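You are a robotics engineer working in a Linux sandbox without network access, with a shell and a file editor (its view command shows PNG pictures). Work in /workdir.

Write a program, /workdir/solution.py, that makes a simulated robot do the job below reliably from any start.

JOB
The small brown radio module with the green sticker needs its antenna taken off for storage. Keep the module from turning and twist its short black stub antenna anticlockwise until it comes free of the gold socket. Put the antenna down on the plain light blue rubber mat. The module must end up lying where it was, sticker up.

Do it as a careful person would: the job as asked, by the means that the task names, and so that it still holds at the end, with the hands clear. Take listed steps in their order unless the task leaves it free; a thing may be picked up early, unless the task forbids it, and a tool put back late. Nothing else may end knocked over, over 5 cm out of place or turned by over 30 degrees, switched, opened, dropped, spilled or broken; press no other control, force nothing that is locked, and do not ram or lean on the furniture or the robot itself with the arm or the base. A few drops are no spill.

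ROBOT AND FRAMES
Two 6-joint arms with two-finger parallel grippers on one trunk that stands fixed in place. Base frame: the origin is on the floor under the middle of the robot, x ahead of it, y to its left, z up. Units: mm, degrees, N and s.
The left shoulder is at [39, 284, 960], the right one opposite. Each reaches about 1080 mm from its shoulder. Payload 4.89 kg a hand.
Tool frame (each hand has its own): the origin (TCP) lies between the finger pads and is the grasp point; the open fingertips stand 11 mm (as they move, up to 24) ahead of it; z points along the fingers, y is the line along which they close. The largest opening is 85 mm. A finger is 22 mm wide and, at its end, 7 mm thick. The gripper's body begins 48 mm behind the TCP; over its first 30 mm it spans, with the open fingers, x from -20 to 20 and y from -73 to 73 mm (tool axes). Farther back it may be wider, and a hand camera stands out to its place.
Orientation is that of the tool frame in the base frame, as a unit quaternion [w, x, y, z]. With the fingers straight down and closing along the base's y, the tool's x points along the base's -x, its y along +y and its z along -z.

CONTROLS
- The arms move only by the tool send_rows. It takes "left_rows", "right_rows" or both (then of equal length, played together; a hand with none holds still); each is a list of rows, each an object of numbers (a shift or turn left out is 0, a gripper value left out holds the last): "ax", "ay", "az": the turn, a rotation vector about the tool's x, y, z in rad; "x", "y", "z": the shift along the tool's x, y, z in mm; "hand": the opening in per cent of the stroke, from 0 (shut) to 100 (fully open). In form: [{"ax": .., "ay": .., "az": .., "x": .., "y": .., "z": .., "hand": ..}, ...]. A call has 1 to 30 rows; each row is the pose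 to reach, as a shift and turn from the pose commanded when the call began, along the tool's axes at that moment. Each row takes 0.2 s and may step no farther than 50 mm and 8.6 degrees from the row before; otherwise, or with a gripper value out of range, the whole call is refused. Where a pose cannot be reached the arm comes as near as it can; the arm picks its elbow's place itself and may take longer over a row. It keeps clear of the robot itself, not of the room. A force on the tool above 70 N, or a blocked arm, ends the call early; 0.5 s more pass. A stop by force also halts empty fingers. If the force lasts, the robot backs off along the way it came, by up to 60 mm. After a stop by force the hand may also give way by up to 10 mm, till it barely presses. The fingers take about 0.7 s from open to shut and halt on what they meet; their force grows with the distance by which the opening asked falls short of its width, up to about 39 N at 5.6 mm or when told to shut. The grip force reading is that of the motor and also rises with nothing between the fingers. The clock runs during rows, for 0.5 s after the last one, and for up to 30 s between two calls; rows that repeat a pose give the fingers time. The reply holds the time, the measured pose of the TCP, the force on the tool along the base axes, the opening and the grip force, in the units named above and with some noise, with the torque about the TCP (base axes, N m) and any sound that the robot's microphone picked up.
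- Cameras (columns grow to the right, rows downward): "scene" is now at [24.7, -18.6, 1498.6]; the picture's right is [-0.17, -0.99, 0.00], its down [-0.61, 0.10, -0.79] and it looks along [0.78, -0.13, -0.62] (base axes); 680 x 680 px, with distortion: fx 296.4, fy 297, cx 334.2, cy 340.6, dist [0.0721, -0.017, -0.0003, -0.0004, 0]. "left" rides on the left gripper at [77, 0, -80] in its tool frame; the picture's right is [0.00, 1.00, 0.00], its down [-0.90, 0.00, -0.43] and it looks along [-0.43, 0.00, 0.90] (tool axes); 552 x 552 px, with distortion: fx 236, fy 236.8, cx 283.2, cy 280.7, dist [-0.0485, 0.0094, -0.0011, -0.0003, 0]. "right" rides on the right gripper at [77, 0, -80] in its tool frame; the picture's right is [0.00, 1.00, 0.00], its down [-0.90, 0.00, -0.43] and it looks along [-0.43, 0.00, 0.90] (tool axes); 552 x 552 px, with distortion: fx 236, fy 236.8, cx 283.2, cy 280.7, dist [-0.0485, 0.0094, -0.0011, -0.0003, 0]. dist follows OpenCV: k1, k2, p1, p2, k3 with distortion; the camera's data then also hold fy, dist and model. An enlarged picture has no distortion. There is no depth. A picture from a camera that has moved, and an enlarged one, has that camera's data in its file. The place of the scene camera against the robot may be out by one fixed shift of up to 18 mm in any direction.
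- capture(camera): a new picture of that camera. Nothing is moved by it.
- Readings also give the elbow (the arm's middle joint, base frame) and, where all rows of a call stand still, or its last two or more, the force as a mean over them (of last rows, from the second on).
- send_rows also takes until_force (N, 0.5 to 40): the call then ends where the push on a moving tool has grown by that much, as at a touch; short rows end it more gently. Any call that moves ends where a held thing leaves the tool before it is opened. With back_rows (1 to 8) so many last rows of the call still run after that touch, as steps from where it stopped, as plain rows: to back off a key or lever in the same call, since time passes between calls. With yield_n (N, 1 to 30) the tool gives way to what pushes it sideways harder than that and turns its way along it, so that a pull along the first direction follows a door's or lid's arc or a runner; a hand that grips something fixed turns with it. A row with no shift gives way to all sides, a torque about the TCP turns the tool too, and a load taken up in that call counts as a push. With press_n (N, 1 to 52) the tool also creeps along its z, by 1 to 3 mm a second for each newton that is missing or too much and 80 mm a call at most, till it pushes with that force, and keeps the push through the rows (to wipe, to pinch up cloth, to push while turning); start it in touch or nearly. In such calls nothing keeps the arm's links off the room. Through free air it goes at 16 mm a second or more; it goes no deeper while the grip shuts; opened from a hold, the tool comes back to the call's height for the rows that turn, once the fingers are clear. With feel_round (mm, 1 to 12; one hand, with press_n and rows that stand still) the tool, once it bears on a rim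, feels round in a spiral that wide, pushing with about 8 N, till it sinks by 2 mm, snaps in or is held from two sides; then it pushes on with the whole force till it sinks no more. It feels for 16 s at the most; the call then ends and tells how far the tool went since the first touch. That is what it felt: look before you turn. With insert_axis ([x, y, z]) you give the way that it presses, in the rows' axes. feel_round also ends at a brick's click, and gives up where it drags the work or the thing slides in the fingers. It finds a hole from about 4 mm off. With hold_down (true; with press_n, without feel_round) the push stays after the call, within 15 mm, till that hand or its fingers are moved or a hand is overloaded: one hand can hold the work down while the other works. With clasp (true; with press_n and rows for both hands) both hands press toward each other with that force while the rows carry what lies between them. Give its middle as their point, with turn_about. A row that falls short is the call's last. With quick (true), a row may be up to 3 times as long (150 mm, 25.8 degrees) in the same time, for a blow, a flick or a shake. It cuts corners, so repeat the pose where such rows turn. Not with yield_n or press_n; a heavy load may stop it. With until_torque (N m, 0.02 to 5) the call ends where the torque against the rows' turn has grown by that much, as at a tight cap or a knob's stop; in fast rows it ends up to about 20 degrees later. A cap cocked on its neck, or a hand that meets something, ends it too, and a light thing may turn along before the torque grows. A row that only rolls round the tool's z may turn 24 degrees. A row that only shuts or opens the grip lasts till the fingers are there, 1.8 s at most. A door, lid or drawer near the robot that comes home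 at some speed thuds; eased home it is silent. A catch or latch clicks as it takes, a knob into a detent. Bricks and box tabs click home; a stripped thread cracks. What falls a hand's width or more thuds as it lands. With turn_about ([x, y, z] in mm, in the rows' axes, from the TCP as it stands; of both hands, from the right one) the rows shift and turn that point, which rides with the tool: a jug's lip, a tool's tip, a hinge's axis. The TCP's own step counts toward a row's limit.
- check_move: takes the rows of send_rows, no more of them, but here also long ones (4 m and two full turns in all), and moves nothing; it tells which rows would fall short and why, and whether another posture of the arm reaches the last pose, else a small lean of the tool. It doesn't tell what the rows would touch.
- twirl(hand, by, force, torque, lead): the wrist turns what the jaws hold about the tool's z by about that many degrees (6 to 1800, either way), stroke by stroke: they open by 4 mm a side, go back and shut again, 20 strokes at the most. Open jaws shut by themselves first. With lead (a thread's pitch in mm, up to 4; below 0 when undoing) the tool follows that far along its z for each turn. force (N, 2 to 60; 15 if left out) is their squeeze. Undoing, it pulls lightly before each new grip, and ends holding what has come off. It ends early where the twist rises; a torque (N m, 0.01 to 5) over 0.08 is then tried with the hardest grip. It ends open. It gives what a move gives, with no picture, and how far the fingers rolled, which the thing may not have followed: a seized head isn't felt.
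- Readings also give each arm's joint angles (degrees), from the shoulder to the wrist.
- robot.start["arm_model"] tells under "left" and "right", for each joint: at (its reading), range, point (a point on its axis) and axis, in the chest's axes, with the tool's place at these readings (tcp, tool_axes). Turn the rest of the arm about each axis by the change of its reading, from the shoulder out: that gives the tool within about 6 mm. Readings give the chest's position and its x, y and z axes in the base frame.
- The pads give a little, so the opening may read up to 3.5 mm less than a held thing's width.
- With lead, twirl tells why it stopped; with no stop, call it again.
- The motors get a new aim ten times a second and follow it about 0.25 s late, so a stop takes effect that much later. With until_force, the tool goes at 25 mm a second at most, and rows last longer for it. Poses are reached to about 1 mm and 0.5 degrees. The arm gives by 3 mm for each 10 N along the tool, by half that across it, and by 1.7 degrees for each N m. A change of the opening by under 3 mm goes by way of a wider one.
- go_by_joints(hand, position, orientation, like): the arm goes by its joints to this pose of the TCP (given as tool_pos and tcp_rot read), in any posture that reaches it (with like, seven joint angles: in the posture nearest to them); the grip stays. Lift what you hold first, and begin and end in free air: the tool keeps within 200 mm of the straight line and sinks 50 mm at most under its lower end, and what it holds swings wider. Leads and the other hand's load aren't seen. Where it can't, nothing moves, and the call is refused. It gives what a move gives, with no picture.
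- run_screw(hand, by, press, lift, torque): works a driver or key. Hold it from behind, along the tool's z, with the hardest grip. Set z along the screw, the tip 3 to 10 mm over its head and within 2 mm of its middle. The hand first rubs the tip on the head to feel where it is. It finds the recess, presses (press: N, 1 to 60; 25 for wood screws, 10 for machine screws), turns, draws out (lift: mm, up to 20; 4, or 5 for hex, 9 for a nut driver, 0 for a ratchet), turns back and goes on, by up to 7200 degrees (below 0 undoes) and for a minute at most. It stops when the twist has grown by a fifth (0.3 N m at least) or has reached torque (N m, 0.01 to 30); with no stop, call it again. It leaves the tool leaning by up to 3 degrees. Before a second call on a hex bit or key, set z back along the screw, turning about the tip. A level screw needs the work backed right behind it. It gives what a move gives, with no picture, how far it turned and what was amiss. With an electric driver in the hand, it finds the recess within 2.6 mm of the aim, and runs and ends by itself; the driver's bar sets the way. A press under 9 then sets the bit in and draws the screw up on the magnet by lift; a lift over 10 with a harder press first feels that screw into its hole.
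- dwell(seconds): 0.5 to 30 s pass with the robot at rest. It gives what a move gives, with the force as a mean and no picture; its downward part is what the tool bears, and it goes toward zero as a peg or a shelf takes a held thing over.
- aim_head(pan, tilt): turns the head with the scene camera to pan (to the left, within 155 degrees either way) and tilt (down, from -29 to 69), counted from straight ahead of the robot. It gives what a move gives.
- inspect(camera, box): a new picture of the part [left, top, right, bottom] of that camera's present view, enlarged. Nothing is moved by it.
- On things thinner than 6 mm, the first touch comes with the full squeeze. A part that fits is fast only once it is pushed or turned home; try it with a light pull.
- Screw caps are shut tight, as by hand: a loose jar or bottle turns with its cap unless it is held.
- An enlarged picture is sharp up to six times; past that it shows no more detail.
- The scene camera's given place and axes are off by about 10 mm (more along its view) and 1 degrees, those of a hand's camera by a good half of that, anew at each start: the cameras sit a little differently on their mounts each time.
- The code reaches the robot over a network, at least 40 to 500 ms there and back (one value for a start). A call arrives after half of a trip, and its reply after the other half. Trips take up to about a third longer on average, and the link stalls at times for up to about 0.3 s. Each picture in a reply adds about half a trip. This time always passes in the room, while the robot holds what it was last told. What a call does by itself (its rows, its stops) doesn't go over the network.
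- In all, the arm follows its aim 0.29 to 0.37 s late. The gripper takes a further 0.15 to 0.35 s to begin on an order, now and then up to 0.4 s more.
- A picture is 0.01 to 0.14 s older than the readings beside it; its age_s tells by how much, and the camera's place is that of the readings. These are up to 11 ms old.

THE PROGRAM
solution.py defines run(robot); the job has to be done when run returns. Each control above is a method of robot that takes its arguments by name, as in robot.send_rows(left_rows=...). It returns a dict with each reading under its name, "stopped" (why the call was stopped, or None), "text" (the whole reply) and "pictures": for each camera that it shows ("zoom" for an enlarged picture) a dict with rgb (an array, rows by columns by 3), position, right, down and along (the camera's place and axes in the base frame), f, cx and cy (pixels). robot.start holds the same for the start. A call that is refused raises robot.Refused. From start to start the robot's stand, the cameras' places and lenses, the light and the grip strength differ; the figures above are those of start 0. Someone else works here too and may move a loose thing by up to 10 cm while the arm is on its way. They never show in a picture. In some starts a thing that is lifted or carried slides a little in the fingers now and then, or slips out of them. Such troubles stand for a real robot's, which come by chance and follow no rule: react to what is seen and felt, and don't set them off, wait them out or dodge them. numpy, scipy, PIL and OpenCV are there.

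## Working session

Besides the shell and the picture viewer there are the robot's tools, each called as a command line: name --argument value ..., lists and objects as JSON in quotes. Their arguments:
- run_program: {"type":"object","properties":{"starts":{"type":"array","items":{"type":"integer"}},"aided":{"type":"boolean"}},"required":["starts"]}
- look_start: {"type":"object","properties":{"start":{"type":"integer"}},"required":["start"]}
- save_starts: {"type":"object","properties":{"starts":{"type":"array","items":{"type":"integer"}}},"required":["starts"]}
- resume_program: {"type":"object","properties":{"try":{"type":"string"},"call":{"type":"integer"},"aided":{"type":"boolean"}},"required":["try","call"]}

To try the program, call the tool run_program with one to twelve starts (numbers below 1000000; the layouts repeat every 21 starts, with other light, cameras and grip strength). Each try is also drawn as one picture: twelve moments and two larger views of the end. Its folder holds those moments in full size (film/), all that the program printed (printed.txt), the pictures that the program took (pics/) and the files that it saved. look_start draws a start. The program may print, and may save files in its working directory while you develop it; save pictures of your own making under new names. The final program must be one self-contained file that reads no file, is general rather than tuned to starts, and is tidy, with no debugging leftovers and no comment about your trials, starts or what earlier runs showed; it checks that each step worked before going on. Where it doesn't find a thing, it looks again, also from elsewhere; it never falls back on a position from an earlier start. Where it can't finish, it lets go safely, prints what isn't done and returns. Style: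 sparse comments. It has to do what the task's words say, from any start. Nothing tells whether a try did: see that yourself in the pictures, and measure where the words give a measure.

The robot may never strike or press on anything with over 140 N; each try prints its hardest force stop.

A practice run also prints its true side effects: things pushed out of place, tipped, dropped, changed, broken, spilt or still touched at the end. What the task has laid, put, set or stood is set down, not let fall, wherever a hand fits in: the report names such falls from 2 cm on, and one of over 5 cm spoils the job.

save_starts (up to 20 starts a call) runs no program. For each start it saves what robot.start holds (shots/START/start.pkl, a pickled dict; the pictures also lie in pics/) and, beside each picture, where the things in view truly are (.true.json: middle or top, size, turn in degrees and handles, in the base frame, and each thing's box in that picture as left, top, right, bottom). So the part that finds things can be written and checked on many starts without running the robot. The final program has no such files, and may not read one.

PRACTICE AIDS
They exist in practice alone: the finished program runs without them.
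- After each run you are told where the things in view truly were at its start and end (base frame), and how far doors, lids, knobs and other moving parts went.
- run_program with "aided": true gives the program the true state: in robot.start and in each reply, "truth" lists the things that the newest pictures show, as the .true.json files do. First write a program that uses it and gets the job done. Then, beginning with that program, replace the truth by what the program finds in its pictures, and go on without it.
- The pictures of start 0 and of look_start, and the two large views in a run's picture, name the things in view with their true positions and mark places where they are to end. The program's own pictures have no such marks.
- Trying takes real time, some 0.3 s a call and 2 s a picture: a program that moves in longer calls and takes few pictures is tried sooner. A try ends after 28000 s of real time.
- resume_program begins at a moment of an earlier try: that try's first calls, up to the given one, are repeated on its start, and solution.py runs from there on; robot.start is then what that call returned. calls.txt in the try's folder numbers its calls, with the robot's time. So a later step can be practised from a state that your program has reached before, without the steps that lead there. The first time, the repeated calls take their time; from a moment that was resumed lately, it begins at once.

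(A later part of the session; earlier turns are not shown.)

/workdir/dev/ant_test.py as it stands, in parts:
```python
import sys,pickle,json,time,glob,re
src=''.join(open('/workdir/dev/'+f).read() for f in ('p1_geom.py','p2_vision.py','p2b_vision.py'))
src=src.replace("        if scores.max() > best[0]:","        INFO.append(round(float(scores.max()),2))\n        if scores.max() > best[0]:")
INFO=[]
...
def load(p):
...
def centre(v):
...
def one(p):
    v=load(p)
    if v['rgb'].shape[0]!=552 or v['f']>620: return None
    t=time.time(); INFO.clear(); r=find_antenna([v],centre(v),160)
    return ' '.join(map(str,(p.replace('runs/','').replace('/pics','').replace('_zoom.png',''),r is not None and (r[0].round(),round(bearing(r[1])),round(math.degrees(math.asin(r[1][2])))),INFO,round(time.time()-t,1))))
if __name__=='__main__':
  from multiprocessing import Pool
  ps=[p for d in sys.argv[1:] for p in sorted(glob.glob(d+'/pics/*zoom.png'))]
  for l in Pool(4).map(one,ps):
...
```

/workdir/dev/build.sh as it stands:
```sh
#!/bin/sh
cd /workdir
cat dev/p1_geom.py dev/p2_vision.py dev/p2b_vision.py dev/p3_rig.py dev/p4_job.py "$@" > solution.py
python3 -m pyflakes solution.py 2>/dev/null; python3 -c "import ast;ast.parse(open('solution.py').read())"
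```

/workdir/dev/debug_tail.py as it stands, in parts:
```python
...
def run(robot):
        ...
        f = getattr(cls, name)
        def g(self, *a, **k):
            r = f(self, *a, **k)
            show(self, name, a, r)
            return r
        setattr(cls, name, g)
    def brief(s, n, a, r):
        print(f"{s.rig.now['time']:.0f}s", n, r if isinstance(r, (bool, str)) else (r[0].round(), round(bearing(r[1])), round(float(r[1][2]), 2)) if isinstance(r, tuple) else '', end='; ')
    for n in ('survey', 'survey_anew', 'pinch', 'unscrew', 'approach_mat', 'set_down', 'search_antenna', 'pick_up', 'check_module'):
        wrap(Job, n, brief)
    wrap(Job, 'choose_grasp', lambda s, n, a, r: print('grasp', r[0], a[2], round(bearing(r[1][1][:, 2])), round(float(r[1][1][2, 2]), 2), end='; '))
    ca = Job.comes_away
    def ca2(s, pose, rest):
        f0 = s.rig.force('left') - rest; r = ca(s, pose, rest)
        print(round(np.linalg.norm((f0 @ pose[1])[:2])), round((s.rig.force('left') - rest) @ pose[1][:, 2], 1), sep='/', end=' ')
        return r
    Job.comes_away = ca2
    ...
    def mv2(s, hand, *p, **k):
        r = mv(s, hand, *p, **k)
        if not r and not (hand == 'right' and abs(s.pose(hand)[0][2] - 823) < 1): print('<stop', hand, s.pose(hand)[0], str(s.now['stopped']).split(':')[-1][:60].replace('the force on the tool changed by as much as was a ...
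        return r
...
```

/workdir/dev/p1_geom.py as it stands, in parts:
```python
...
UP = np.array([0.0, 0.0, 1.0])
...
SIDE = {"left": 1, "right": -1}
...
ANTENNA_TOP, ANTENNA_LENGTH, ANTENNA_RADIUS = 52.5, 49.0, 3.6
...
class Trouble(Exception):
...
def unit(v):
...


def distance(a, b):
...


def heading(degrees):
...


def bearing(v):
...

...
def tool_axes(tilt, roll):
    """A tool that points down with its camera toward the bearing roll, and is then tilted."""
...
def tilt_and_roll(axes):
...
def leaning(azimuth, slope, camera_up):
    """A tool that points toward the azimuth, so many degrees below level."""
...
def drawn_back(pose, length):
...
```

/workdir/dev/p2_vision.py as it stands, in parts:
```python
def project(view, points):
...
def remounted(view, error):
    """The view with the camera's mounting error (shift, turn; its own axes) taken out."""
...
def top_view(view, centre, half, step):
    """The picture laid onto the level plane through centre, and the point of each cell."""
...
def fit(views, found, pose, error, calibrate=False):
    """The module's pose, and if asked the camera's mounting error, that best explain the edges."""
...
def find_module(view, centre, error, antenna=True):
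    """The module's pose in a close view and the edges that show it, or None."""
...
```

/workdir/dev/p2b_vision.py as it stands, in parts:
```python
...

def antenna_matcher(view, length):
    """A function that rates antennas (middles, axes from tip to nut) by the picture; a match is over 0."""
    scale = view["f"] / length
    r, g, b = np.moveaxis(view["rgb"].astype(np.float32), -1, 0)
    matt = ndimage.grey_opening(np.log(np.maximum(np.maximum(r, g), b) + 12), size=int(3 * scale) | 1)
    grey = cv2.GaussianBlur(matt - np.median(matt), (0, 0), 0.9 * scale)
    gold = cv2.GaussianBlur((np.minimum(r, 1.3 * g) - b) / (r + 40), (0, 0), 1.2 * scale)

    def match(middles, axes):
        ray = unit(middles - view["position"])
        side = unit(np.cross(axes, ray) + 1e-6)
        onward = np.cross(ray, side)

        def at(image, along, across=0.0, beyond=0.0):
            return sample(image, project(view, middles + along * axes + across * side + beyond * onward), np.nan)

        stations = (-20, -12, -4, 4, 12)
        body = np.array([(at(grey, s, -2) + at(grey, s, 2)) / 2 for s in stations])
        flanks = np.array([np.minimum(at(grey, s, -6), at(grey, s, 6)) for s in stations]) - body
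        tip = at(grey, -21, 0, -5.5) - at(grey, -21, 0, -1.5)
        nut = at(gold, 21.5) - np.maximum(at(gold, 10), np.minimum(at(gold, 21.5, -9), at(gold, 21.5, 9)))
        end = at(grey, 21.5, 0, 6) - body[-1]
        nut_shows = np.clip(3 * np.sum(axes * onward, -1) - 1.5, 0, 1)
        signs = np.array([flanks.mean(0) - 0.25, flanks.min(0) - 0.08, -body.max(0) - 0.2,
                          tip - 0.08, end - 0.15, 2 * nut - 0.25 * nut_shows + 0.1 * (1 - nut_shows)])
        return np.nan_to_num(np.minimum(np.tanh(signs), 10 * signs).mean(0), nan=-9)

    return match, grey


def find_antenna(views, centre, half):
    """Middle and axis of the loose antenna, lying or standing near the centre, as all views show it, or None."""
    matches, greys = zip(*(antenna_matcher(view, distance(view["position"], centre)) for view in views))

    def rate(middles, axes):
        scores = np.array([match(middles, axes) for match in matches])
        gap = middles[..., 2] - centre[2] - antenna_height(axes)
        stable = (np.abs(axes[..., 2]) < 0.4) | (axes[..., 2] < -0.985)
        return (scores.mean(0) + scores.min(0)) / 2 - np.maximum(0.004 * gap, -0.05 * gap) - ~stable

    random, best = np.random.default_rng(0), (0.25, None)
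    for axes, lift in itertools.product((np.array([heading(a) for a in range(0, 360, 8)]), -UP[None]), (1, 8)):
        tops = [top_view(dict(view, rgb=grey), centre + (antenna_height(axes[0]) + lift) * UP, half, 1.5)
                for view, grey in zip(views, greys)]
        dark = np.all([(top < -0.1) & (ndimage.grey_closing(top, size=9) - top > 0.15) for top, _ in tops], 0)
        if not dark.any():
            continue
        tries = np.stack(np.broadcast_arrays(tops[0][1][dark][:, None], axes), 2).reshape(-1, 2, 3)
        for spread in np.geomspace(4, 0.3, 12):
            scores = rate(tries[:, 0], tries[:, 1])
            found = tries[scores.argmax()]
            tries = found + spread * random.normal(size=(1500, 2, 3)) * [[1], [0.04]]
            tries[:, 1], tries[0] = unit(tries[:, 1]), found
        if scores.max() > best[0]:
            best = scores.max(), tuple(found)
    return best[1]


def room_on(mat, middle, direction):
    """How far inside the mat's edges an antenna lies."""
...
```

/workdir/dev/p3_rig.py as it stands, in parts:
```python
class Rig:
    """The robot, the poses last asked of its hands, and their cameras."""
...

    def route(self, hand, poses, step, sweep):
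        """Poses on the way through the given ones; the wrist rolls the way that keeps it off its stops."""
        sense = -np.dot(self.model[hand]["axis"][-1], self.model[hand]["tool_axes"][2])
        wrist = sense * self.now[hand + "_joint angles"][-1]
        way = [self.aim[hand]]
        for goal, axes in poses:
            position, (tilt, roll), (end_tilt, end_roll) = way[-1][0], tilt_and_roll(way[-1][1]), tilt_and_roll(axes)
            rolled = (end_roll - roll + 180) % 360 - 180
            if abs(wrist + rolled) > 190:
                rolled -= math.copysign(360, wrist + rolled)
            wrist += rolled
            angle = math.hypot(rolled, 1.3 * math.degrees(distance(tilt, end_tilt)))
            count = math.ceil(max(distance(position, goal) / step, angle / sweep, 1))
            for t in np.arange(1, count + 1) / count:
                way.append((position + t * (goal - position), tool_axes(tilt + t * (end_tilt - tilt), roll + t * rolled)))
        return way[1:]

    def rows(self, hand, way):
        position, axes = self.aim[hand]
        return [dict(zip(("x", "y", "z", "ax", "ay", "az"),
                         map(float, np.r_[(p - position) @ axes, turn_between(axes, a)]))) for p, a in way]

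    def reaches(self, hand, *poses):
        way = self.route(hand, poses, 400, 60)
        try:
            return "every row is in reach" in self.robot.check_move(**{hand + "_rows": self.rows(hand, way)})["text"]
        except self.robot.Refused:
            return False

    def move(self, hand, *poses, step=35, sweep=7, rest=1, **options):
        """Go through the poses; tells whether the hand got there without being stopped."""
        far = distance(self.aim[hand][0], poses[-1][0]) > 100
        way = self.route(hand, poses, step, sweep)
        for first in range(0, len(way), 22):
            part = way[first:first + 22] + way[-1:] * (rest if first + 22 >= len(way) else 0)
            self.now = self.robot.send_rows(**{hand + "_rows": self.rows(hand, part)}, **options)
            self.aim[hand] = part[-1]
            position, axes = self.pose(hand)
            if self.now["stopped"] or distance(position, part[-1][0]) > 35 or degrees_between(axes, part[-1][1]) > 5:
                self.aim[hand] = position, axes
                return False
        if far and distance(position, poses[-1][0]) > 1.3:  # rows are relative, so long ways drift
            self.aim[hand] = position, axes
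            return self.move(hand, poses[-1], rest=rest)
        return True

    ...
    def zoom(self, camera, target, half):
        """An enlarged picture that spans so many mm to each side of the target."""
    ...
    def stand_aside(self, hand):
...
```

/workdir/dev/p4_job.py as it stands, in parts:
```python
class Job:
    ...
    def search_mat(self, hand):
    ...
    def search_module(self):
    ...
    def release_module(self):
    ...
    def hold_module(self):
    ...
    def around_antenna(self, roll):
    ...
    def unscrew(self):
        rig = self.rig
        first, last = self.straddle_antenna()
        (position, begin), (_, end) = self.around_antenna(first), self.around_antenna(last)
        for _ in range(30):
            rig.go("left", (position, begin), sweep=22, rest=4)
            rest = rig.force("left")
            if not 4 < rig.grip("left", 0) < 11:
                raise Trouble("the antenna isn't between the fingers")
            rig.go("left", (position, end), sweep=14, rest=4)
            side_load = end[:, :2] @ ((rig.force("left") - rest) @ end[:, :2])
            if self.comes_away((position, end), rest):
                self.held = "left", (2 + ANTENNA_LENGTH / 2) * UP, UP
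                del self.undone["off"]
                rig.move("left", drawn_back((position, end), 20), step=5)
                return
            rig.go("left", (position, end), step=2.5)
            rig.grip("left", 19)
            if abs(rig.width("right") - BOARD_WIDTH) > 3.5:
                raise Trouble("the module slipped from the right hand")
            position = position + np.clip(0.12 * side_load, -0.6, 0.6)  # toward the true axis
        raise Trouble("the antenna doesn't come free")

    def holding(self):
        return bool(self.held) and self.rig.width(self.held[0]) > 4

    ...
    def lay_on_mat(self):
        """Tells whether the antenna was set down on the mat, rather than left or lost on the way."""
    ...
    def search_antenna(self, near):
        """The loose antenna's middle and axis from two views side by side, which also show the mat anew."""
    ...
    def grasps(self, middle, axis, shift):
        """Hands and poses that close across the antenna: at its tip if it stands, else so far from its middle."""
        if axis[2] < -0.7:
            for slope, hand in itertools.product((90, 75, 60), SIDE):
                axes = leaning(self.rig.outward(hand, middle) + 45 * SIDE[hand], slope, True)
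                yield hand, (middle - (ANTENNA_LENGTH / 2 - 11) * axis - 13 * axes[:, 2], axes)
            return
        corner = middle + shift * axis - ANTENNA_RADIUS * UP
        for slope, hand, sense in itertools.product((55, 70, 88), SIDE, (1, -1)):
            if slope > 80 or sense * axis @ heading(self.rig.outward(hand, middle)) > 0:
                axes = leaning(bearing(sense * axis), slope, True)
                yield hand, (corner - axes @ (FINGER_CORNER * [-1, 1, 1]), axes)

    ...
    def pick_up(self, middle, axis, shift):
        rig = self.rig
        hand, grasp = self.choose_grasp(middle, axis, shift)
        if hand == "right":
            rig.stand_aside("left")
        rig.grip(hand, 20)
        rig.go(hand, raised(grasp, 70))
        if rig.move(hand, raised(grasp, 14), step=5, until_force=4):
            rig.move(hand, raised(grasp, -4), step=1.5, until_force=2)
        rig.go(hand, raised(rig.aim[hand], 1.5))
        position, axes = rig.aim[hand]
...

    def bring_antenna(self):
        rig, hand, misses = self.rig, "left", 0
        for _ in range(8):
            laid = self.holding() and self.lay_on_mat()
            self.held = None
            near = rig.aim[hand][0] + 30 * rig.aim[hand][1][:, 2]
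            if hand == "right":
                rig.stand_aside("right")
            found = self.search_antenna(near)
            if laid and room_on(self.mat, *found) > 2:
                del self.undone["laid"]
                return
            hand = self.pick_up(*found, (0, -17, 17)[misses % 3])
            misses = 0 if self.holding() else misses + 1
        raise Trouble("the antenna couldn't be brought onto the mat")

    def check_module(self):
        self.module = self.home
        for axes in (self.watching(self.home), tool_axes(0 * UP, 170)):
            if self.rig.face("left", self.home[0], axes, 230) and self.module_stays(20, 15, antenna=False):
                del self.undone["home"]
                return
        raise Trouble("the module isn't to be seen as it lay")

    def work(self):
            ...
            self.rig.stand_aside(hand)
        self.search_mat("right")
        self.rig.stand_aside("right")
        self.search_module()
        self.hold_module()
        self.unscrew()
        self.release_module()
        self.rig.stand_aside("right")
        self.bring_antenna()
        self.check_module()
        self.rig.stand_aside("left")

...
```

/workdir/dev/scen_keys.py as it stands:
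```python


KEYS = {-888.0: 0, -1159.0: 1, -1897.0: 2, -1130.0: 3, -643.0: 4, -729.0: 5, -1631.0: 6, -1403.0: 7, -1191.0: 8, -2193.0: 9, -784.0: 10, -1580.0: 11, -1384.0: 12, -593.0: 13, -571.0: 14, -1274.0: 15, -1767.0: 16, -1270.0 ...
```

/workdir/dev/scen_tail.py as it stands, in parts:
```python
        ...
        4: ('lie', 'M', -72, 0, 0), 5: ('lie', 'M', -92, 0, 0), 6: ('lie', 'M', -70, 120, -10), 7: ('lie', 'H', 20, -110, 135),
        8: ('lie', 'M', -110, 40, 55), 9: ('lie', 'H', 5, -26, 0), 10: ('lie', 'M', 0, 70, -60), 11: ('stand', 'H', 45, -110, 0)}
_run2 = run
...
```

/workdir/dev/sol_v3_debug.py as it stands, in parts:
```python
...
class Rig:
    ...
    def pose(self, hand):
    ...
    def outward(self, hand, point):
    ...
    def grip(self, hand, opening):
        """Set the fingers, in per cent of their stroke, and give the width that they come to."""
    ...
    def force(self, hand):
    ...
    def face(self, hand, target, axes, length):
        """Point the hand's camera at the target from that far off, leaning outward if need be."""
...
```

View /tmp/a.png

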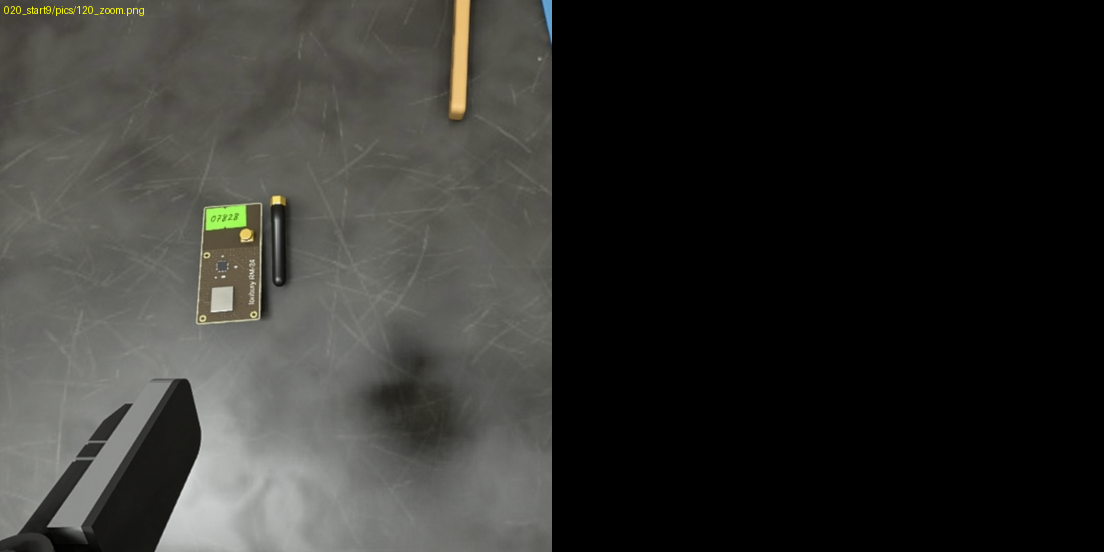

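```bash
cd /workdir; python3 - <<'E'
import pickle,numpy as np
np.set_printoptions(precision=2,suppress=True)
m=pickle.load(open('shots/0/start.pkl','rb'))['arm_model']
for h in m:
    print(h)
    for k in ('at','range','point','axis','tcp','tool_axes'): print(' ',k,np.array(m[h][k]).tolist())
E
sed -n 138,146p runs/020_start2/calls.txt | tr '\n' ';'
cat > /tmp/t.py <<'E'

def run(robot):
    np.set_printoptions(precision=1, suppress=True, linewidth=200)
    robot.start.setdefault('pictures', {})
    for h in SIDE: robot.start['pictures'][h] = robot.capture(camera=h)['pictures'][h]
    if 'arm_model' not in robot.start: print('no model'); robot.start['arm_model'] = MODEL
    rig = Rig(robot)
    print(rig.now['left_joint angles'], rig.pose('left')[0])
    cm = robot.check_move
    class P:
        Refused = robot.Refused
        def __getattr__(s, n): return getattr(robot, n)
        def check_move(s, **k):
            r = cm(**k); print(r['text'][:400]); return r
        def send_rows(s, **k):
            r = robot.send_rows(**k); print(r['left_joint angles'], r['left_tool_pos'], r['text'][:150]); return r
    rig.robot = P()
    place = np.array([958., -120, 800]); az = rig.outward('left', place) + 22
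    try: print(rig.face('left', place - 50 * heading(az + 90), leaning(az, 50, True), 245))
    except Trouble as t: print(t)
E
python3 -c "
import pickle,numpy as np
m=pickle.load(open('/workdir/shots/2/start.pkl','rb'))['arm_model']
print('\nMODEL =',{h:{k:np.array(v).tolist() for k,v in m[h].items()} for h in ('left','right')})" > /tmp/model.py
dev/build.sh /tmp/model.py /tmp/t.py
```

```text
left
  at [8.55, 15.76, 0.0, 83.81, 99.57, 90.0, 8.53]
  range [[-170.0, 170.0], [-95.0, 112.0], [0.0, 0.0], [2.0, 164.0], [-66.0, 273.0], [-170.0, 170.0], [-175.0, 175.0]]
  point [[60.0, 420.0, 0.0], [39.5, 283.5, 0.0], [39.5, 283.5, 0.0], [173.1, 395.9, 409.0], [555.3, 338.5, 343.9], [536.5, 212.9, 343.9], [635.4, 198.0, 243.9]]
  axis [[0.0, 0.0, -1.0], [0.1486, 0.9889, 0.0], [0.0, 0.0, 0.0], [0.1486, 0.9889, 0.0], [-0.1486, -0.9889, 0.0], [0.9889, -0.1486, 0.0], [0.0, 0.0001, 1.0]]
  tcp [635.4, 198.0, 101.8]
  tool_axes [[-1.0, 0.0002, 0.0], [0.0002, 1.0, -0.0001], [0.0, -0.0001, -1.0]]
right
  at [8.33, 0.65, 0.0, 105.68, 106.33, 89.99, 8.35]
  range [[-170.0, 170.0], [-95.0, 112.0], [0.0, 0.0], [2.0, 164.0], [-66.0, 273.0], [-170.0, 170.0], [-175.0, 175.0]]
  point [[60.0, -420.0, 0.0], [40.0, -283.5, 0.0], [40.0, -283.5, 0.0], [63.8, -412.4, 425.0], [436.0, -357.9, 314.8], [417.6, -232.2, 314.8], [516.5, -217.7, 214.8]]
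  axis [[0.0, 0.0, 1.0], [-0.1449, 0.9894, 0.0], [0.0, 0.0, 0.0], [-0.1449, 0.9894, 0.0], [0.1449, -0.9894, 0.0], [-0.9894, -0.1449, -0.0001], [0.0001, 0.0002, -1.0]]
  tcp [516.5, -217.6, 72.7]
  tool_axes [[-1.0, 0.0003, -0.0001], [0.0003, 1.0, 0.0002], [0.0001, 0.0002, -1.0]]
138 235.4 s check_move;139 235.5 s check_move;140 235.7 s check_move;141 235.8 s check_move;142 235.9 s check_move;143 236.1 s check_move;144 236.2 s check_move;145 236.3 s check_move;146 236.5 s check_move;
```

resume_program --try "020_start2" --call 146 --aided true

```text
start 2: the program ran to its end; ended at 237 s after 6 calls; force stops 0; side effects: none; picture: runs/021_start2/film.png
truly, at the start (base frame, mm): radio module middle [791.0, 130.0, 805.0], turned 0.0 degrees; blue repair board middle [790.0, -350.0, 801.0], turned -90.0 degrees; stub antenna middle [807.0, 121.0, 832.0], turned 0.0 degrees; flux pen middle [876.0, -135.0, 806.0], turned -88.0 degrees; purple pasted board middle [965.0, -460.0, 801.0], turned -78.0 degrees; soldering iron cord middle [1008.0, -303.0, 807.0]; blue heat mat middle [950.0, -135.0, 801.0], turned -90.0 degrees; TARE key middle [911.0, -653.0, 822.0], slid to -0.0 (shut 0.0, open 2.0); solder reel middle [1045.0, -445.0, 813.0], turned -70.0 degrees; parts scale middle [965.0, -615.0, 811.0], turned -90.0 degrees
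truly, at the end (base frame, mm): radio module middle [791.0, 130.0, 805.0], turned 0.0 degrees
truly, parts that move: TARE key slides from 0 (shut) to 2 (open) mm: -0 at the start, -0 to -0 on the way, -0 at the end; soldering station switch turns from -12 (shut) to 12 (open) degrees: -12 at the start, -12 to -12 on the way, -12 at the end
[-33.9, -15.0, 0.0, 109.2, 94.0, 90.0, -33.6] [ 450.2  520.3 1099.6]
left hand would fall short: row 3 (row 3: joint 6 at its end (1 is at the shoulder); short by 89.0 mm and 20.0 degrees; another posture of the arm reaches the last pose)
left hand would fall short: row 4 (row 4: joint 6 at its end (1 is at the shoulder); short by 90.0 mm and 21.0 degrees; another posture of the arm reaches the last pose)
left hand would fall short: row 4 (row 4: joint 6 at its end (1 is at the shoulder); short by 89.0 mm and 23.0 degrees; another posture of the arm reaches the last pose)
left hand would fall short: row 4 (row 4: joint 6 at its end (1 is at the shoulder); short by 93.0 mm and 26.0 degrees; another posture of the arm reaches the last pose)
False
```

```bash
cd /workdir; python3 - <<'E'
s=open('dev/p3_rig.py').read()
a=s.index('    def route'); b=s.index('    def rows')
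s=s[:a]+'''    def wrist_roll(self, hand, way):
        """The largest angle of the last joint along a way that begins at the present pose."""
        points, joint_axes = np.array(self.model[hand]["point"]), np.array(self.model[hand]["axis"])
        offset, length = (points[-1] - points[0]) @ joint_axes[1], distance(points[-1], self.model[hand]["tcp"])
        angles = []
        for pose in way:
            wrist = (drawn_back(pose, length)[0] - points[0])[:2]
            across = heading(bearing(wrist) + math.degrees(math.acos(offset / max(np.linalg.norm(wrist), abs(offset)))))
            angles.append(math.atan2(*(across @ pose[1])[:2]))
        now = self.now[hand + "_joint angles"][-1] * (joint_axes[-1] @ self.model[hand]["tool_axes"][2])
        return np.abs(now + np.degrees(np.unwrap(angles) - angles[0])).max()

    def route(self, hand, poses, step, sweep):
        """Poses on the way through the given ones; the wrist rolls the way that keeps it off its stops."""
        way = [self.aim[hand]]
        for goal, axes in poses:
            position, (tilt, roll), (end_tilt, end_roll) = way[-1][0], tilt_and_roll(way[-1][1]), tilt_and_roll(axes)
            ways = []
            for rolled in (end_roll - roll) % 360 - np.array([0, 360]):
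                angle = math.hypot(rolled, 1.3 * math.degrees(distance(tilt, end_tilt)))
                count = math.ceil(max(distance(position, goal) / step, angle / sweep, 1))
                ways.append(way + [(position + t * (goal - position),
                                    tool_axes(tilt + t * (end_tilt - tilt), roll + t * rolled))
                                   for t in np.arange(1, count + 1) / count])
            way = min(ways, key=lambda w: (max(self.wrist_roll(hand, w), 180), len(w)))
        return way

'''+s[b:]
s=s.replace('''        way = self.route(hand, poses, 400, 60)
        try:
            return "every row is in reach" in self.robot.check_move(**{hand + "_rows": self.rows(hand, way)})["text"]
''','''        way = self.route(hand, poses, 300, 40)
        if self.wrist_roll(hand, way) > self.model[hand]["range"][-1][1] - 2:
            return False
        try:
            return "every row is in reach" in self.robot.check_move(**{hand + "_rows": self.rows(hand, way[1:])})["text"]
''')
s=s.replace("way = self.route(hand, poses, step, sweep)\n        for first","way = self.route(hand, poses, step, sweep)[1:]\n        for first")
open('dev/p3_rig.py','w').write(s)

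s=open('dev/p4_job.py').read()
s=s.replace('''        for slope, hand, sense in itertools.product((55, 70, 88), SIDE, (1, -1)):
            if slope > 80 or sense * axis @ heading(self.rig.outward(hand, middle)) > 0:
                axes = leaning(bearing(sense * axis), slope, True)
''','''        for slope, hand, sense, skew in itertools.product((55, 70, 88), SIDE, (1, -1), (0, 12, -12)):
            if slope > 80 or sense * axis @ heading(self.rig.outward(hand, middle)) > 0:
                axes = leaning(bearing(sense * axis) + skew, slope, True)
''')
a=s.index('    def bring_antenna'); b=s.index('    def check_module')
s=s[:a]+'''    def bring_antenna(self):
        """Lay the antenna on the mat and see it there; take it up again wherever else it is found."""
        rig, hand, misses = self.rig, "left", 0
        for retries in range(9, -1, -1):
            laid = self.holding() and self.lay_on_mat()
            self.held = None
            near = rig.aim[hand][0] + 30 * rig.aim[hand][1][:, 2]
            if hand == "right":
                rig.stand_aside("right")
            middle, axis = self.search_antenna(near)
            if laid and room_on(self.mat, middle, axis) > 2:
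                self.undone.pop("laid")
                return
            if not retries:
                raise Trouble("the antenna couldn't be brought onto the mat")
            if distance(middle - axis * ANTENNA_LENGTH / 2, self.around_antenna(0)[0]) < 12:
                self.take_off()
                hand = "left"
            else:
                hand = self.pick_up(middle, axis, (0, -20, 20)[misses % 3])
            misses = 0 if self.holding() else misses + 1

'''+s[b:]
s=s.replace('''        self.search_mat("right")
        self.rig.stand_aside("right")
        self.search_module()
        self.hold_module()
        self.unscrew()
        self.release_module()
        self.rig.stand_aside("right")
        self.bring_antenna()
''','''        self.search_mat("right")
        self.take_off()
        self.bring_antenna()
''')
s=s.replace('''    def holding(self):''','''    def take_off(self):
        self.undone["off"] = "the antenna isn't off the module"
        for hand in SIDE:
            self.rig.stand_aside(hand)
        self.search_module()
        self.hold_module()
        self.unscrew()
        self.undone.pop("off")
        self.release_module()
        self.rig.stand_aside("right")

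    def holding(self):''')
s=s.replace('''                del self.undone["off"]\n''','').replace('del self.undone["home"]','self.undone.pop("home")')
open('dev/p4_job.py','w').write(s)
E
cat > /tmp/p9.py <<'E'
import sys; sys.path.insert(0,'/workdir/dev')
from ant_test import *
def pair(a):
    vs=[load(p) for p in a]
    d=vs[0]['along']; c=sum(centre(v) for v in vs)/2
    # the place: where both zoom middles meet the bench
    INFO.clear(); r=find_antenna(vs,c,160)
    return ' '.join(map(str,(a[0].replace('runs/','').replace('/pics','').replace('_zoom.png',''),c[:2].round(),r and (r[0].round(),round(bearing(r[1]))),INFO))).replace('array','')
if __name__=='__main__':
    from multiprocessing import Pool
    ps=[]
    for d in sys.argv[1:]:
        z=[p for p in sorted(glob.glob(d+'/pics/*zoom.png'))[10:] if json.load(open(p[:-4]+'.json'))['f']<620]
        ps+=list(zip(z[0::2],z[1::2]))
    for l in Pool(2).map(pair,ps): print(l)
E
python3 /tmp/p9.py runs/020_start{9,6,0,4,5,10,11} > /tmp/o1.txt; cut -c1-110 /tmp/o1.txt | head -70
```

```text
020_start9/120 [781.  54.] (([798.,  55., 812.]), 0) [0.35, -0.25, -0.98, -0.87]
020_start9/128 [ 972. -176.] None [0.1, 0.12, 0.07, 0.09]
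020_start9/135 [882. -48.] None [-0.65, -0.24, -0.43, -0.53]
020_start9/142 [791.  80.] (([798.,  54., 811.]), 1) [0.34, -0.12, -0.94, -0.95]
020_start9/150 [642.  54.] None [0.04, -0.26, -1.17, -1.08]
020_start9/158 [782. 194.] None [-0.39, -0.39, -1.0, -0.43]
020_start9/165 [781. -85.] None [0.05, 0.05, -0.58, -0.61]
020_start9/172 [782.  55.] (([800.,  53., 810.]), -2) [0.37, 0.37, -0.42, -0.57]
020_start9/194 [814.  56.] (([798.,  55., 811.]), -1) [0.34, -0.0, -0.42, -0.73]
020_start9/201 [ 972. -175.] None [0.1, 0.16, 0.07, 0.09]
020_start9/208 [883. -48.] None [-0.44, -0.24, -0.53, -0.57]
020_start9/214 [792.  80.] (([799.,  54., 811.]), 1) [0.34, -0.18, -0.93, -0.94]
020_start9/222 [674.  56.] (([800.,  56., 809.]), -3) [0.33, 0.3, -0.96, -0.96]
020_start9/229 [814. 196.] None [-0.33, -0.33, -0.69, -1.2]
020_start9/237 [814. -84.] None [-0.02, -0.02, -0.83, -0.19]
020_start9/243 [814.  55.] (([799.,  53., 810.]), -2) [0.36, 0.36, -0.2, -0.64]
020_start9/262 [797.  56.] (([799.,  55., 811.]), -1) [0.33, -0.1, -0.82, -0.7]
020_start9/270 [ 972. -176.] None [0.1, 0.13, 0.07, 0.14]
020_start9/276 [882. -48.] None [-0.68, -0.17, -0.53, -0.57]
020_start9/284 [792.  81.] (([799.,  55., 811.]), 1) [0.33, -0.19, -0.59, -0.89]
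020_start9/291 [657.  56.] (([800.,  56., 809.]), -2) [0.32, 0.32, -1.11, -0.78]
020_start9/335 [ 946. -152.] (([ 940., -151.,  813.]), -13) [-0.02, 0.6, -0.05, -0.05]
020_start6/129 [867. -64.] None [-0.17, -0.17, -0.63, -0.86]
020_start6/149 [895. -70.] None [-0.24, -0.24, -0.81, -0.38]
020_start6/157 [ 952. -178.] None [-0.02, -0.11, 0.12, 0.12]
020_start6/165 [872. -50.] None [-0.21, -0.22, -0.65, -0.88]
020_start6/184 [878. -65.] None [-0.17, -0.17, -0.3, -0.75]
020_start6/207 [909. -70.] None [-0.28, -0.49, -0.42, -0.43]
020_start6/214 [ 951. -176.] None [-0.1, -0.07, 0.16, 0.16]
020_start6/223 [871. -49.] None [-0.2, -0.2, -0.82, -0.9]
020_start6/242 [894. -70.] None [-0.24, -0.24, -0.38, -0.4]
020_start6/248 [ 951. -177.] None [-0.04, -0.07, 0.11, -0.01]
020_start6/255 [871. -49.] None [-0.24, -0.23, -0.92, -0.94]
020_start6/272 [878. -65.] None [-0.18, -0.18, -0.78, -0.78]
020_start6/294 [913. -73.] None [-0.24, -0.24, -0.53, -0.42]
020_start6/301 [ 952. -177.] None [-0.06, -0.19, 0.15, -0.02]
020_start6/310 [872. -50.] None [-0.14, -0.23, -0.89, -0.88]
020_start6/330 [897. -70.] None [-0.3, -0.3, -0.9, -0.89]
020_start6/337 [ 952. -177.] None [-0.04, -0.1, 0.17, -0.02]
020_start6/346 [872. -49.] None [-0.22, -0.25, -0.91, -0.5]
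020_start0/122 [816.  32.] (([817.,  33., 825.]), 176) [-0.05, -0.18, 0.58, 0.58]
020_start0/160 [ 928. -169.] (([ 938., -171.,  805.]), -13) [0.65, 0.65, -0.26, -0.44]
020_start4/124 [809. -74.] None [0.1, 0.02, -0.59, -0.59]
020_start4/132 [894. -73.] (([811., -77., 809.]), -1) [0.35, -0.02, -0.07, -0.5]
020_start4/161 [885. -73.] (([905., -79., 805.]), -11) [0.61, -0.04, 0.09, -0.51]
020_start5/124 [ 839. -139.] None [-0.12, -0.1, -1.03, -1.11]
020_start5/132 [ 946. -138.] (([ 849., -145.,  804.]), -3) [0.44, 0.16, -0.04, -0.12]
020_start5/161 [ 938. -137.] (([ 955., -142.,  805.]), -12) [0.59, 0.59, -0.03, -0.03]
020_start10/128 [898.  -8.] (([915.,   2., 806.]), -79) [0.49, 0.16, 0.2, 0.14]
020_start11/114 [832.  20.] None [-0.16, -0.27, -0.67, -0.67]
020_start11/121 [ 980. -144.] None [-0.13, -0.11, 0.18, 0.18]
020_start11/128 [884.  -7.] None [-0.16, -0.17, -0.53, -0.49]
020_start11/136 [788. 129.] None [0.1, -0.54, -0.57, -0.59]
020_start11/170 [ 936. -133.] (([ 951., -137.,  804.]), -12) [0.47, -0.07, -0.49, -0.51]
```

```bash
cd /workdir; cat > dev/pairs.py <<'E'
import sys,os; sys.path.insert(0,'/workdir/dev')
from ant_test import *
def calib(d):
    if os.path.exists(d+'/cal.npy'): return np.load(d+'/cal.npy')
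    vs=[load(p) for p in sorted(glob.glob(d+'/pics/*zoom.png'))[:12]]
    vs=[v for v in vs if v['rgb'].shape[0]==552 and v['f']>620][:4]
    seen=[find_module(v,centre(v)+6*UP,np.zeros(6)) for v in vs]
    _,e=fit(vs,[s[1] for s in seen],seen[-1][0],np.zeros(6),True); np.save(d+'/cal.npy',e); return e
def views(a):
    e=calib(a[0].split('/pics')[0]); vs=[remounted(load(p),e) for p in a]
    return vs,sum(centre(v) for v in vs)/2
def pair(a):
    vs,c=views(a)
    INFO.clear(); r=find_antenna(vs,c,160)
    return ' '.join(map(str,(a[0].replace('runs/020_start','').replace('/pics','').replace('_zoom.png',''),c[:2].round(),r and (r[0].round(),round(bearing(r[1]))),max(INFO+[-9])))).replace('array','')
def pairs(d):
    z=[p for p in sorted(glob.glob(d+'/pics/*zoom.png'))[10:] if json.load(open(p[:-4]+'.json'))['f']<620]
    return list(zip(z[0::2],z[1::2]))
if __name__=='__main__':
    from multiprocessing import Pool
    for d in sys.argv[1:]: calib(d)
    ps=[p for d in sys.argv[1:] for p in pairs(d)[:8]]
    print(' | '.join(Pool(2).map(pair,ps)))
E
python3 dev/pairs.py runs/020_start{9,6,0,4,5,10,11}
python3 - <<'E'
import sys; sys.path.insert(0,'/workdir/dev')
from pairs import *
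rows=[]
for d,k,c in ((4,0,(812,-85,809)),(5,0,(850,-141,804)),(11,0,(800,48,804)),(6,1,(880,-65,804)),(9,0,(800,55,804))):
    vs,_=views(pairs(f'runs/020_start{d}')[k])
    rows.append(np.vstack([top_view(v,np.array(c,float),45,0.3)[0][::-1,::-1,::-1] for v in vs]))
cv2.imwrite('/tmp/a.png',np.hstack(rows))
E
```

```text
9/120 [782.  55.] None -0.34 | 9/128 [ 973. -175.] None 0.16 | 9/135 [883. -47.] None -0.2 | 9/142 [792.  81.] None -0.28 | 9/150 [643.  55.] None -0.31 | 9/158 [782. 196.] None -0.39 | 9/165 [782. -84.] None 0.05 | 9/172 [782.  56.] (([800.,  55., 805.]), -1) 0.35 | 6/129 [863. -63.] (([880., -65., 806.]), -13) 0.31 | 6/149 [891. -69.] None -0.22 | 6/157 [ 948. -177.] None 0.11 | 6/165 [868. -49.] (([880., -65., 805.]), -8) 0.28 | 6/184 [875. -64.] (([880., -65., 805.]), -13) 0.3 | 6/207 [905. -69.] None -0.25 | 6/214 [ 948. -176.] None 0.15 | 6/223 [868. -49.] (([879., -65., 805.]), -12) 0.3 | 0/122 [814.  33.] (([814.,  35., 825.]), 155) 0.59 | 0/160 [ 925. -166.] (([ 936., -169.,  806.]), -12) 0.64 | 4/124 [811. -81.] None 0.07 | 4/132 [897. -80.] (([812., -84., 810.]), 1) 0.41 | 4/161 [888. -80.] (([907., -85., 806.]), -10) 0.62 | 5/124 [ 840. -135.] None -0.1 | 5/132 [ 946. -134.] (([ 850., -141.,  804.]), -2) 0.44 | 5/161 [ 939. -133.] (([ 956., -138.,  805.]), -12) 0.59 | 10/128 [898. -13.] (([915.,  -4., 808.]), -80) 0.49 | 11/114 [831.  20.] None -0.13 | 11/121 [ 980. -143.] None 0.19 | 11/128 [883.  -6.] None -0.12 | 11/136 [788. 130.] (([800.,  47., 806.]), -13) 0.33 | 11/170 [ 936. -133.] (([ 950., -136.,  807.]), -13) 0.57
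```

View /tmp/a.png

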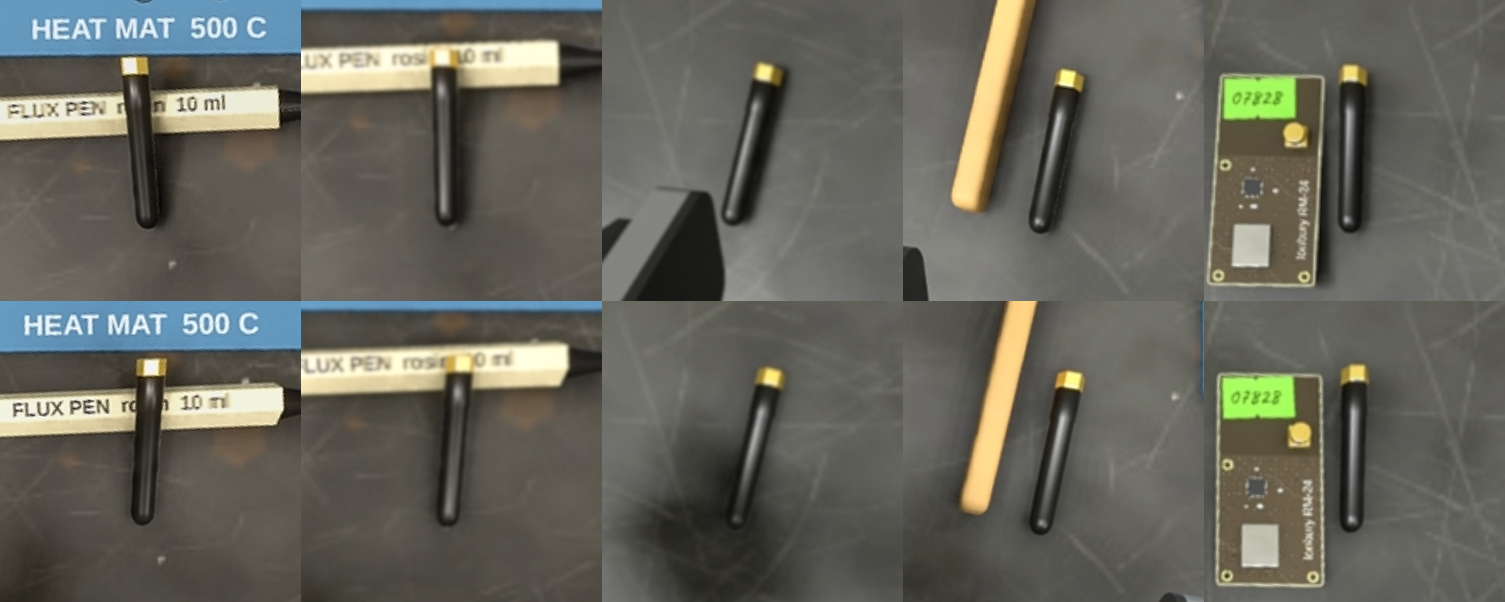

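```bash
cd /workdir; cat > /tmp/signs.py <<'E'
import sys; sys.path.insert(0,'/workdir/dev')
import ant_test
from pairs import *
s2=ant_test.src.replace("        return np.nan_to_num(np.minimum(np.tanh","        global SIGNS; SIGNS=signs\n        return np.nan_to_num(np.minimum(np.tanh")
G={'INFO':[]}; exec(s2,G)
rng=np.random.default_rng(0)
for d,k,c,az,el in ((4,0,(812,-84.5,809),1,0.3),(5,0,(850,-141,804),-2,0),(11,0,(800,48,804),-13,0),(6,1,(880,-65,804),-12,0),(9,0,(800,55,804),-1,0),(9,3,(800,55,804),-1,0),(11,4,(950,-136,806),-13,0)):
    vs,cc=views(pairs(f'runs/020_start{d}')[k])
    ms=[G['antenna_matcher'](v,distance(v['position'],cc))[0] for v in vs]
    m=np.array(c,float)+rng.normal(size=(5000,3))*0.8; a=unit(heading(az)+el*UP+rng.normal(size=(5000,3))*0.03)
    sc=sum(f(m,a) for f in ms); i=sc.argmax()
    print(d,k,m[i].round(1),a[i])
    for f in ms:
        x=f(m[i:i+1],a[i:i+1]); print('   ',x,G['SIGNS'].ravel())
E
python3 /tmp/signs.py
```

```text
4 0 [813.2 -83.2 808.5] [0.95 0.07 0.31]
    [0.35] [0.15 0.02 0.39 0.92 1.   0.05]
    [0.28] [ 0.23  0.31  0.3   0.59  0.42 -0.01]
5 0 [ 851.8 -141.5  802.9] [ 1.   -0.05  0.06]
    [-0.08] [-0.07  0.01  0.32  0.6   0.98 -0.14]
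    [0.02] [-0.04  0.02  0.26  0.44  1.2  -0.11]
11 0 [801.3  47.9 803. ] [ 0.96 -0.27  0.01]
    [0.41] [0.27 0.38 0.35 0.62 0.46 0.59]
    [-0.17] [-0.09 -0.12  0.19  0.07  0.3   0.49]
6 1 [879.5 -65.9 803.8] [ 0.98 -0.19  0.05]
    [0.35] [0.14 0.21 0.42 0.64 0.45 0.4 ]
    [0.27] [0.11 0.14 0.3  0.35 0.37 0.43]
9 0 [801.1  55.5 803. ] [ 1.   -0.04  0.07]
    [0.35] [0.08 0.19 0.43 0.55 0.56 0.45]
    [0.32] [0.08 0.15 0.39 0.53 0.49 0.4 ]
9 3 [800.8  55.7 803. ] [ 0.99 -0.02  0.1 ]
    [0.32] [0.1  0.15 0.35 0.55 0.49 0.41]
    [0.34] [0.09 0.13 0.39 0.64 0.49 0.47]
11 4 [ 949.7 -136.4  807.1] [ 0.97 -0.22  0.07]
    [0.58] [0.65 0.68 0.24 1.07 0.96 0.6 ]
    [0.57] [0.78 0.8  0.14 0.78 1.06 0.57]
```

```bash
cd /workdir; cat > dev/study.py <<'E'
import sys; sys.path.insert(0,'/workdir/dev')
from pairs import *
TRUTH={0:[(150,(814,35)),(999,(936,-169))],1:[(130,(756,170)),(999,(930,-101))],4:[(150,(812,-85)),(999,(907,-85))],5:[(150,(850,-141)),(999,(956,-138))],6:[(999,(880,-65))],7:[(140,(768,71)),(999,(914,-91))],8:[(999,(940,-131))],9:[(330,(800,55)),(999,(943,-151))],10:[(999,(915,-4))],11:[(160,(800,48)),(999,(950,-137))],2:[(999,(818,64))]}
base=''.join(open('/workdir/dev/'+f).read() for f in ('p1_geom.py','p2_vision.py','p2b_vision.py')).replace("        if scores.max() > best[0]:","        INFO.append((float(scores.max()),found))\n        if scores.max() > best[0]:")
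CASES=[]
for d in TRUTH:
    for a in pairs(f'runs/020_start{d}')[:9]:
        k=int(a[0].split('/')[-1][:3]); CASES.append((f'{d}/{k}',*views(a),np.array(next(t for n,t in TRUTH[d] if k<n))))
for d,i,j,t in (('21',118,130,(815,37)),('21',122,144,(815,37)),('21',144,154,(815,37)),('24',123,142,(854,-84)),('24',142,154,(854,-84)),('24',128,150,(854,-84))):
    CASES.append((f'{d}/{i}',*views([f'runs/019_start{d}/pics/{k}_zoom.png' for k in (i,j)]),np.array(t)))
def one(a):
    subs,i=a; s=base
    for x,y in subs: assert x in s,x; s=s.replace(x,y)
    G={'INFO':[]}; exec(s,G); n,vs,c,t=CASES[i]
    G['find_antenna'](vs,c,160)
    hit=max([x for x,f in G['INFO'] if distance(f[0][:2],t)<4]+[-9]); false=max([x for x,f in G['INFO'] if distance(f[0][:2],t)>=10]+[-9])
    inview=all(20<p<532 for v in vs for p in project(v,[*t,804]))
    return n,hit,false,inview
def study(subs):
    from multiprocessing import Pool
    r=Pool(2).map(one,[(subs,i) for i in range(len(CASES))])
    print(' hits:',' '.join(f'{n}:{h:.2f}' for n,h,f,v in sorted(r,key=lambda x:x[1]) if v and h<0.42),'| of',sum(x[3] for x in r))
    print(' false:',' '.join(f'{n}:{f:.2f}' for n,h,f,v in sorted(r,key=lambda x:-x[2])[:6]))
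E
cat > /tmp/s1.py <<'E'
import sys; sys.path.insert(0,'/workdir/dev')
from study import *
A=[("size=9","size=15"),("-body.max(0) - 0.2","-body.mean(0) - 0.2"),("np.minimum(at(gold, 21.5, -9), at(gold, 21.5, 9))","np.minimum(at(gold, 21.5, -9), at(gold, 21.5, 9)) / 2")]
B=A+[("int(3 * scale)","int(4.5 * scale)")]
C=B+[("flanks.mean(0) - 0.25, flanks.min(0) - 0.08","flanks.mean(0) - 0.15, flanks.min(0)"),("tip - 0.08","tip - 0.03")]
if __name__=='__main__':
  for s in (A,B,C): study(s)
E
time python3 /tmp/s1.py
```

```text
 hits: 4/124:-9.00 5/124:-9.00 6/149:-9.00 6/157:-9.00 6/207:-9.00 6/214:-9.00 9/135:-9.00 9/142:-9.00 9/150:-9.00 11/114:-9.00 11/128:-9.00 21/118:-9.00 6/242:0.29 6/165:0.30 6/223:0.32 6/184:0.33 6/129:0.33 9/120:0.34 11/136:0.35 9/194:0.35 24/142:0.36 9/172:0.37 2/122:0.38 24/123:0.40 | of 37
 false: 10/128:0.22 11/170:0.20 11/121:0.20 7/160:0.20 1/146:0.19 9/128:0.18
 hits: 6/157:-9.00 6/214:-9.00 9/135:-9.00 9/150:-9.00 11/128:-9.00 21/118:-9.00 11/114:0.40 5/124:0.40 9/172:0.41 4/124:0.41 | of 37
 false: 4/132:0.25 4/124:0.25 4/161:0.24 21/144:0.22 11/121:0.20 10/128:0.19
 hits: 6/157:-9.00 6/214:-9.00 9/135:-9.00 9/150:-9.00 11/128:-9.00 21/118:-9.00 | of 37
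 false: 4/132:0.35 4/161:0.34 21/144:0.32 4/124:0.31 8/131:0.30 1/146:0.30
real	1m3.911s
user	1m55.517s
sys	0m3.289s
```

```bash
cd /workdir; python3 - <<'E'
s=open('dev/p2b_vision.py').read()
for x,y in [("size=9","size=15"),("-body.max(0) - 0.2","-body.mean(0) - 0.2"),("np.minimum(at(gold, 21.5, -9), at(gold, 21.5, 9))","np.minimum(at(gold, 21.5, -9), at(gold, 21.5, 9)) / 2"),("int(3 * scale)","int(4.5 * scale)"),("(0.25, None)","(0.32, None)")]:
    assert x in s; s=s.replace(x,y)
open('dev/p2b_vision.py','w').write(s)
s=open('dev/p4_job.py').read()
assert s.count("rig.grip(hand, 20)")==2
s=s.replace("rig.grip(hand, 20)","rig.grip(hand, 16)")
open('dev/p4_job.py','w').write(s)
s=open('dev/scen_tail.py').read()
s=s.replace("8: ('lie', 'M', -110, 40, 55)","8: ('lie', 'M', -125, 100, 45)")
open('dev/scen_tail.py','w').write(s)
s=open('dev/debug_tail.py').read()
s=s.replace("if not r and not (hand == 'right' and abs(s.pose(hand)[0][2] - 823) < 1): print","if not r and 'as much as was asked' not in str(s.now['stopped']): print")
s=s.replace("for n in ('survey', 'survey_anew', 'pinch', 'unscrew', 'approach_mat', 'set_down', 'search_antenna', 'pick_up', 'check_module'):","for n in ('survey_anew', 'pinch', 'set_down', 'search_antenna', 'lay_aside'):")
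s=s.replace("print(f\"{s.rig.now['time']:.0f}s\", n, r if isinstance(r, (bool, str)) else (r[0].round(), round(bearing(r[1])), round(float(r[1][2]), 2)) if","print(f\"{s.rig.now['time']:.0f}s\", n, r if isinstance(r, (bool, str)) else f'{r[0].round()} {bearing(r[1]):.0f} {r[1][2]:.2f}' if")
s=s.replace("print(round(np.linalg.norm((f0 @ pose[1])[:2])), round((s.rig.force('left') - rest) @ pose[1][:, 2], 1), sep='/', end=' ')","print(round((s.rig.force('left') - rest) @ pose[1][:, 2], 1), end=' ')")
open('dev/debug_tail.py','w').write(s)
E
dev/build.sh dev/debug_tail.py dev/scen_keys.py dev/scen_tail.py
```

```text
(no output)
```

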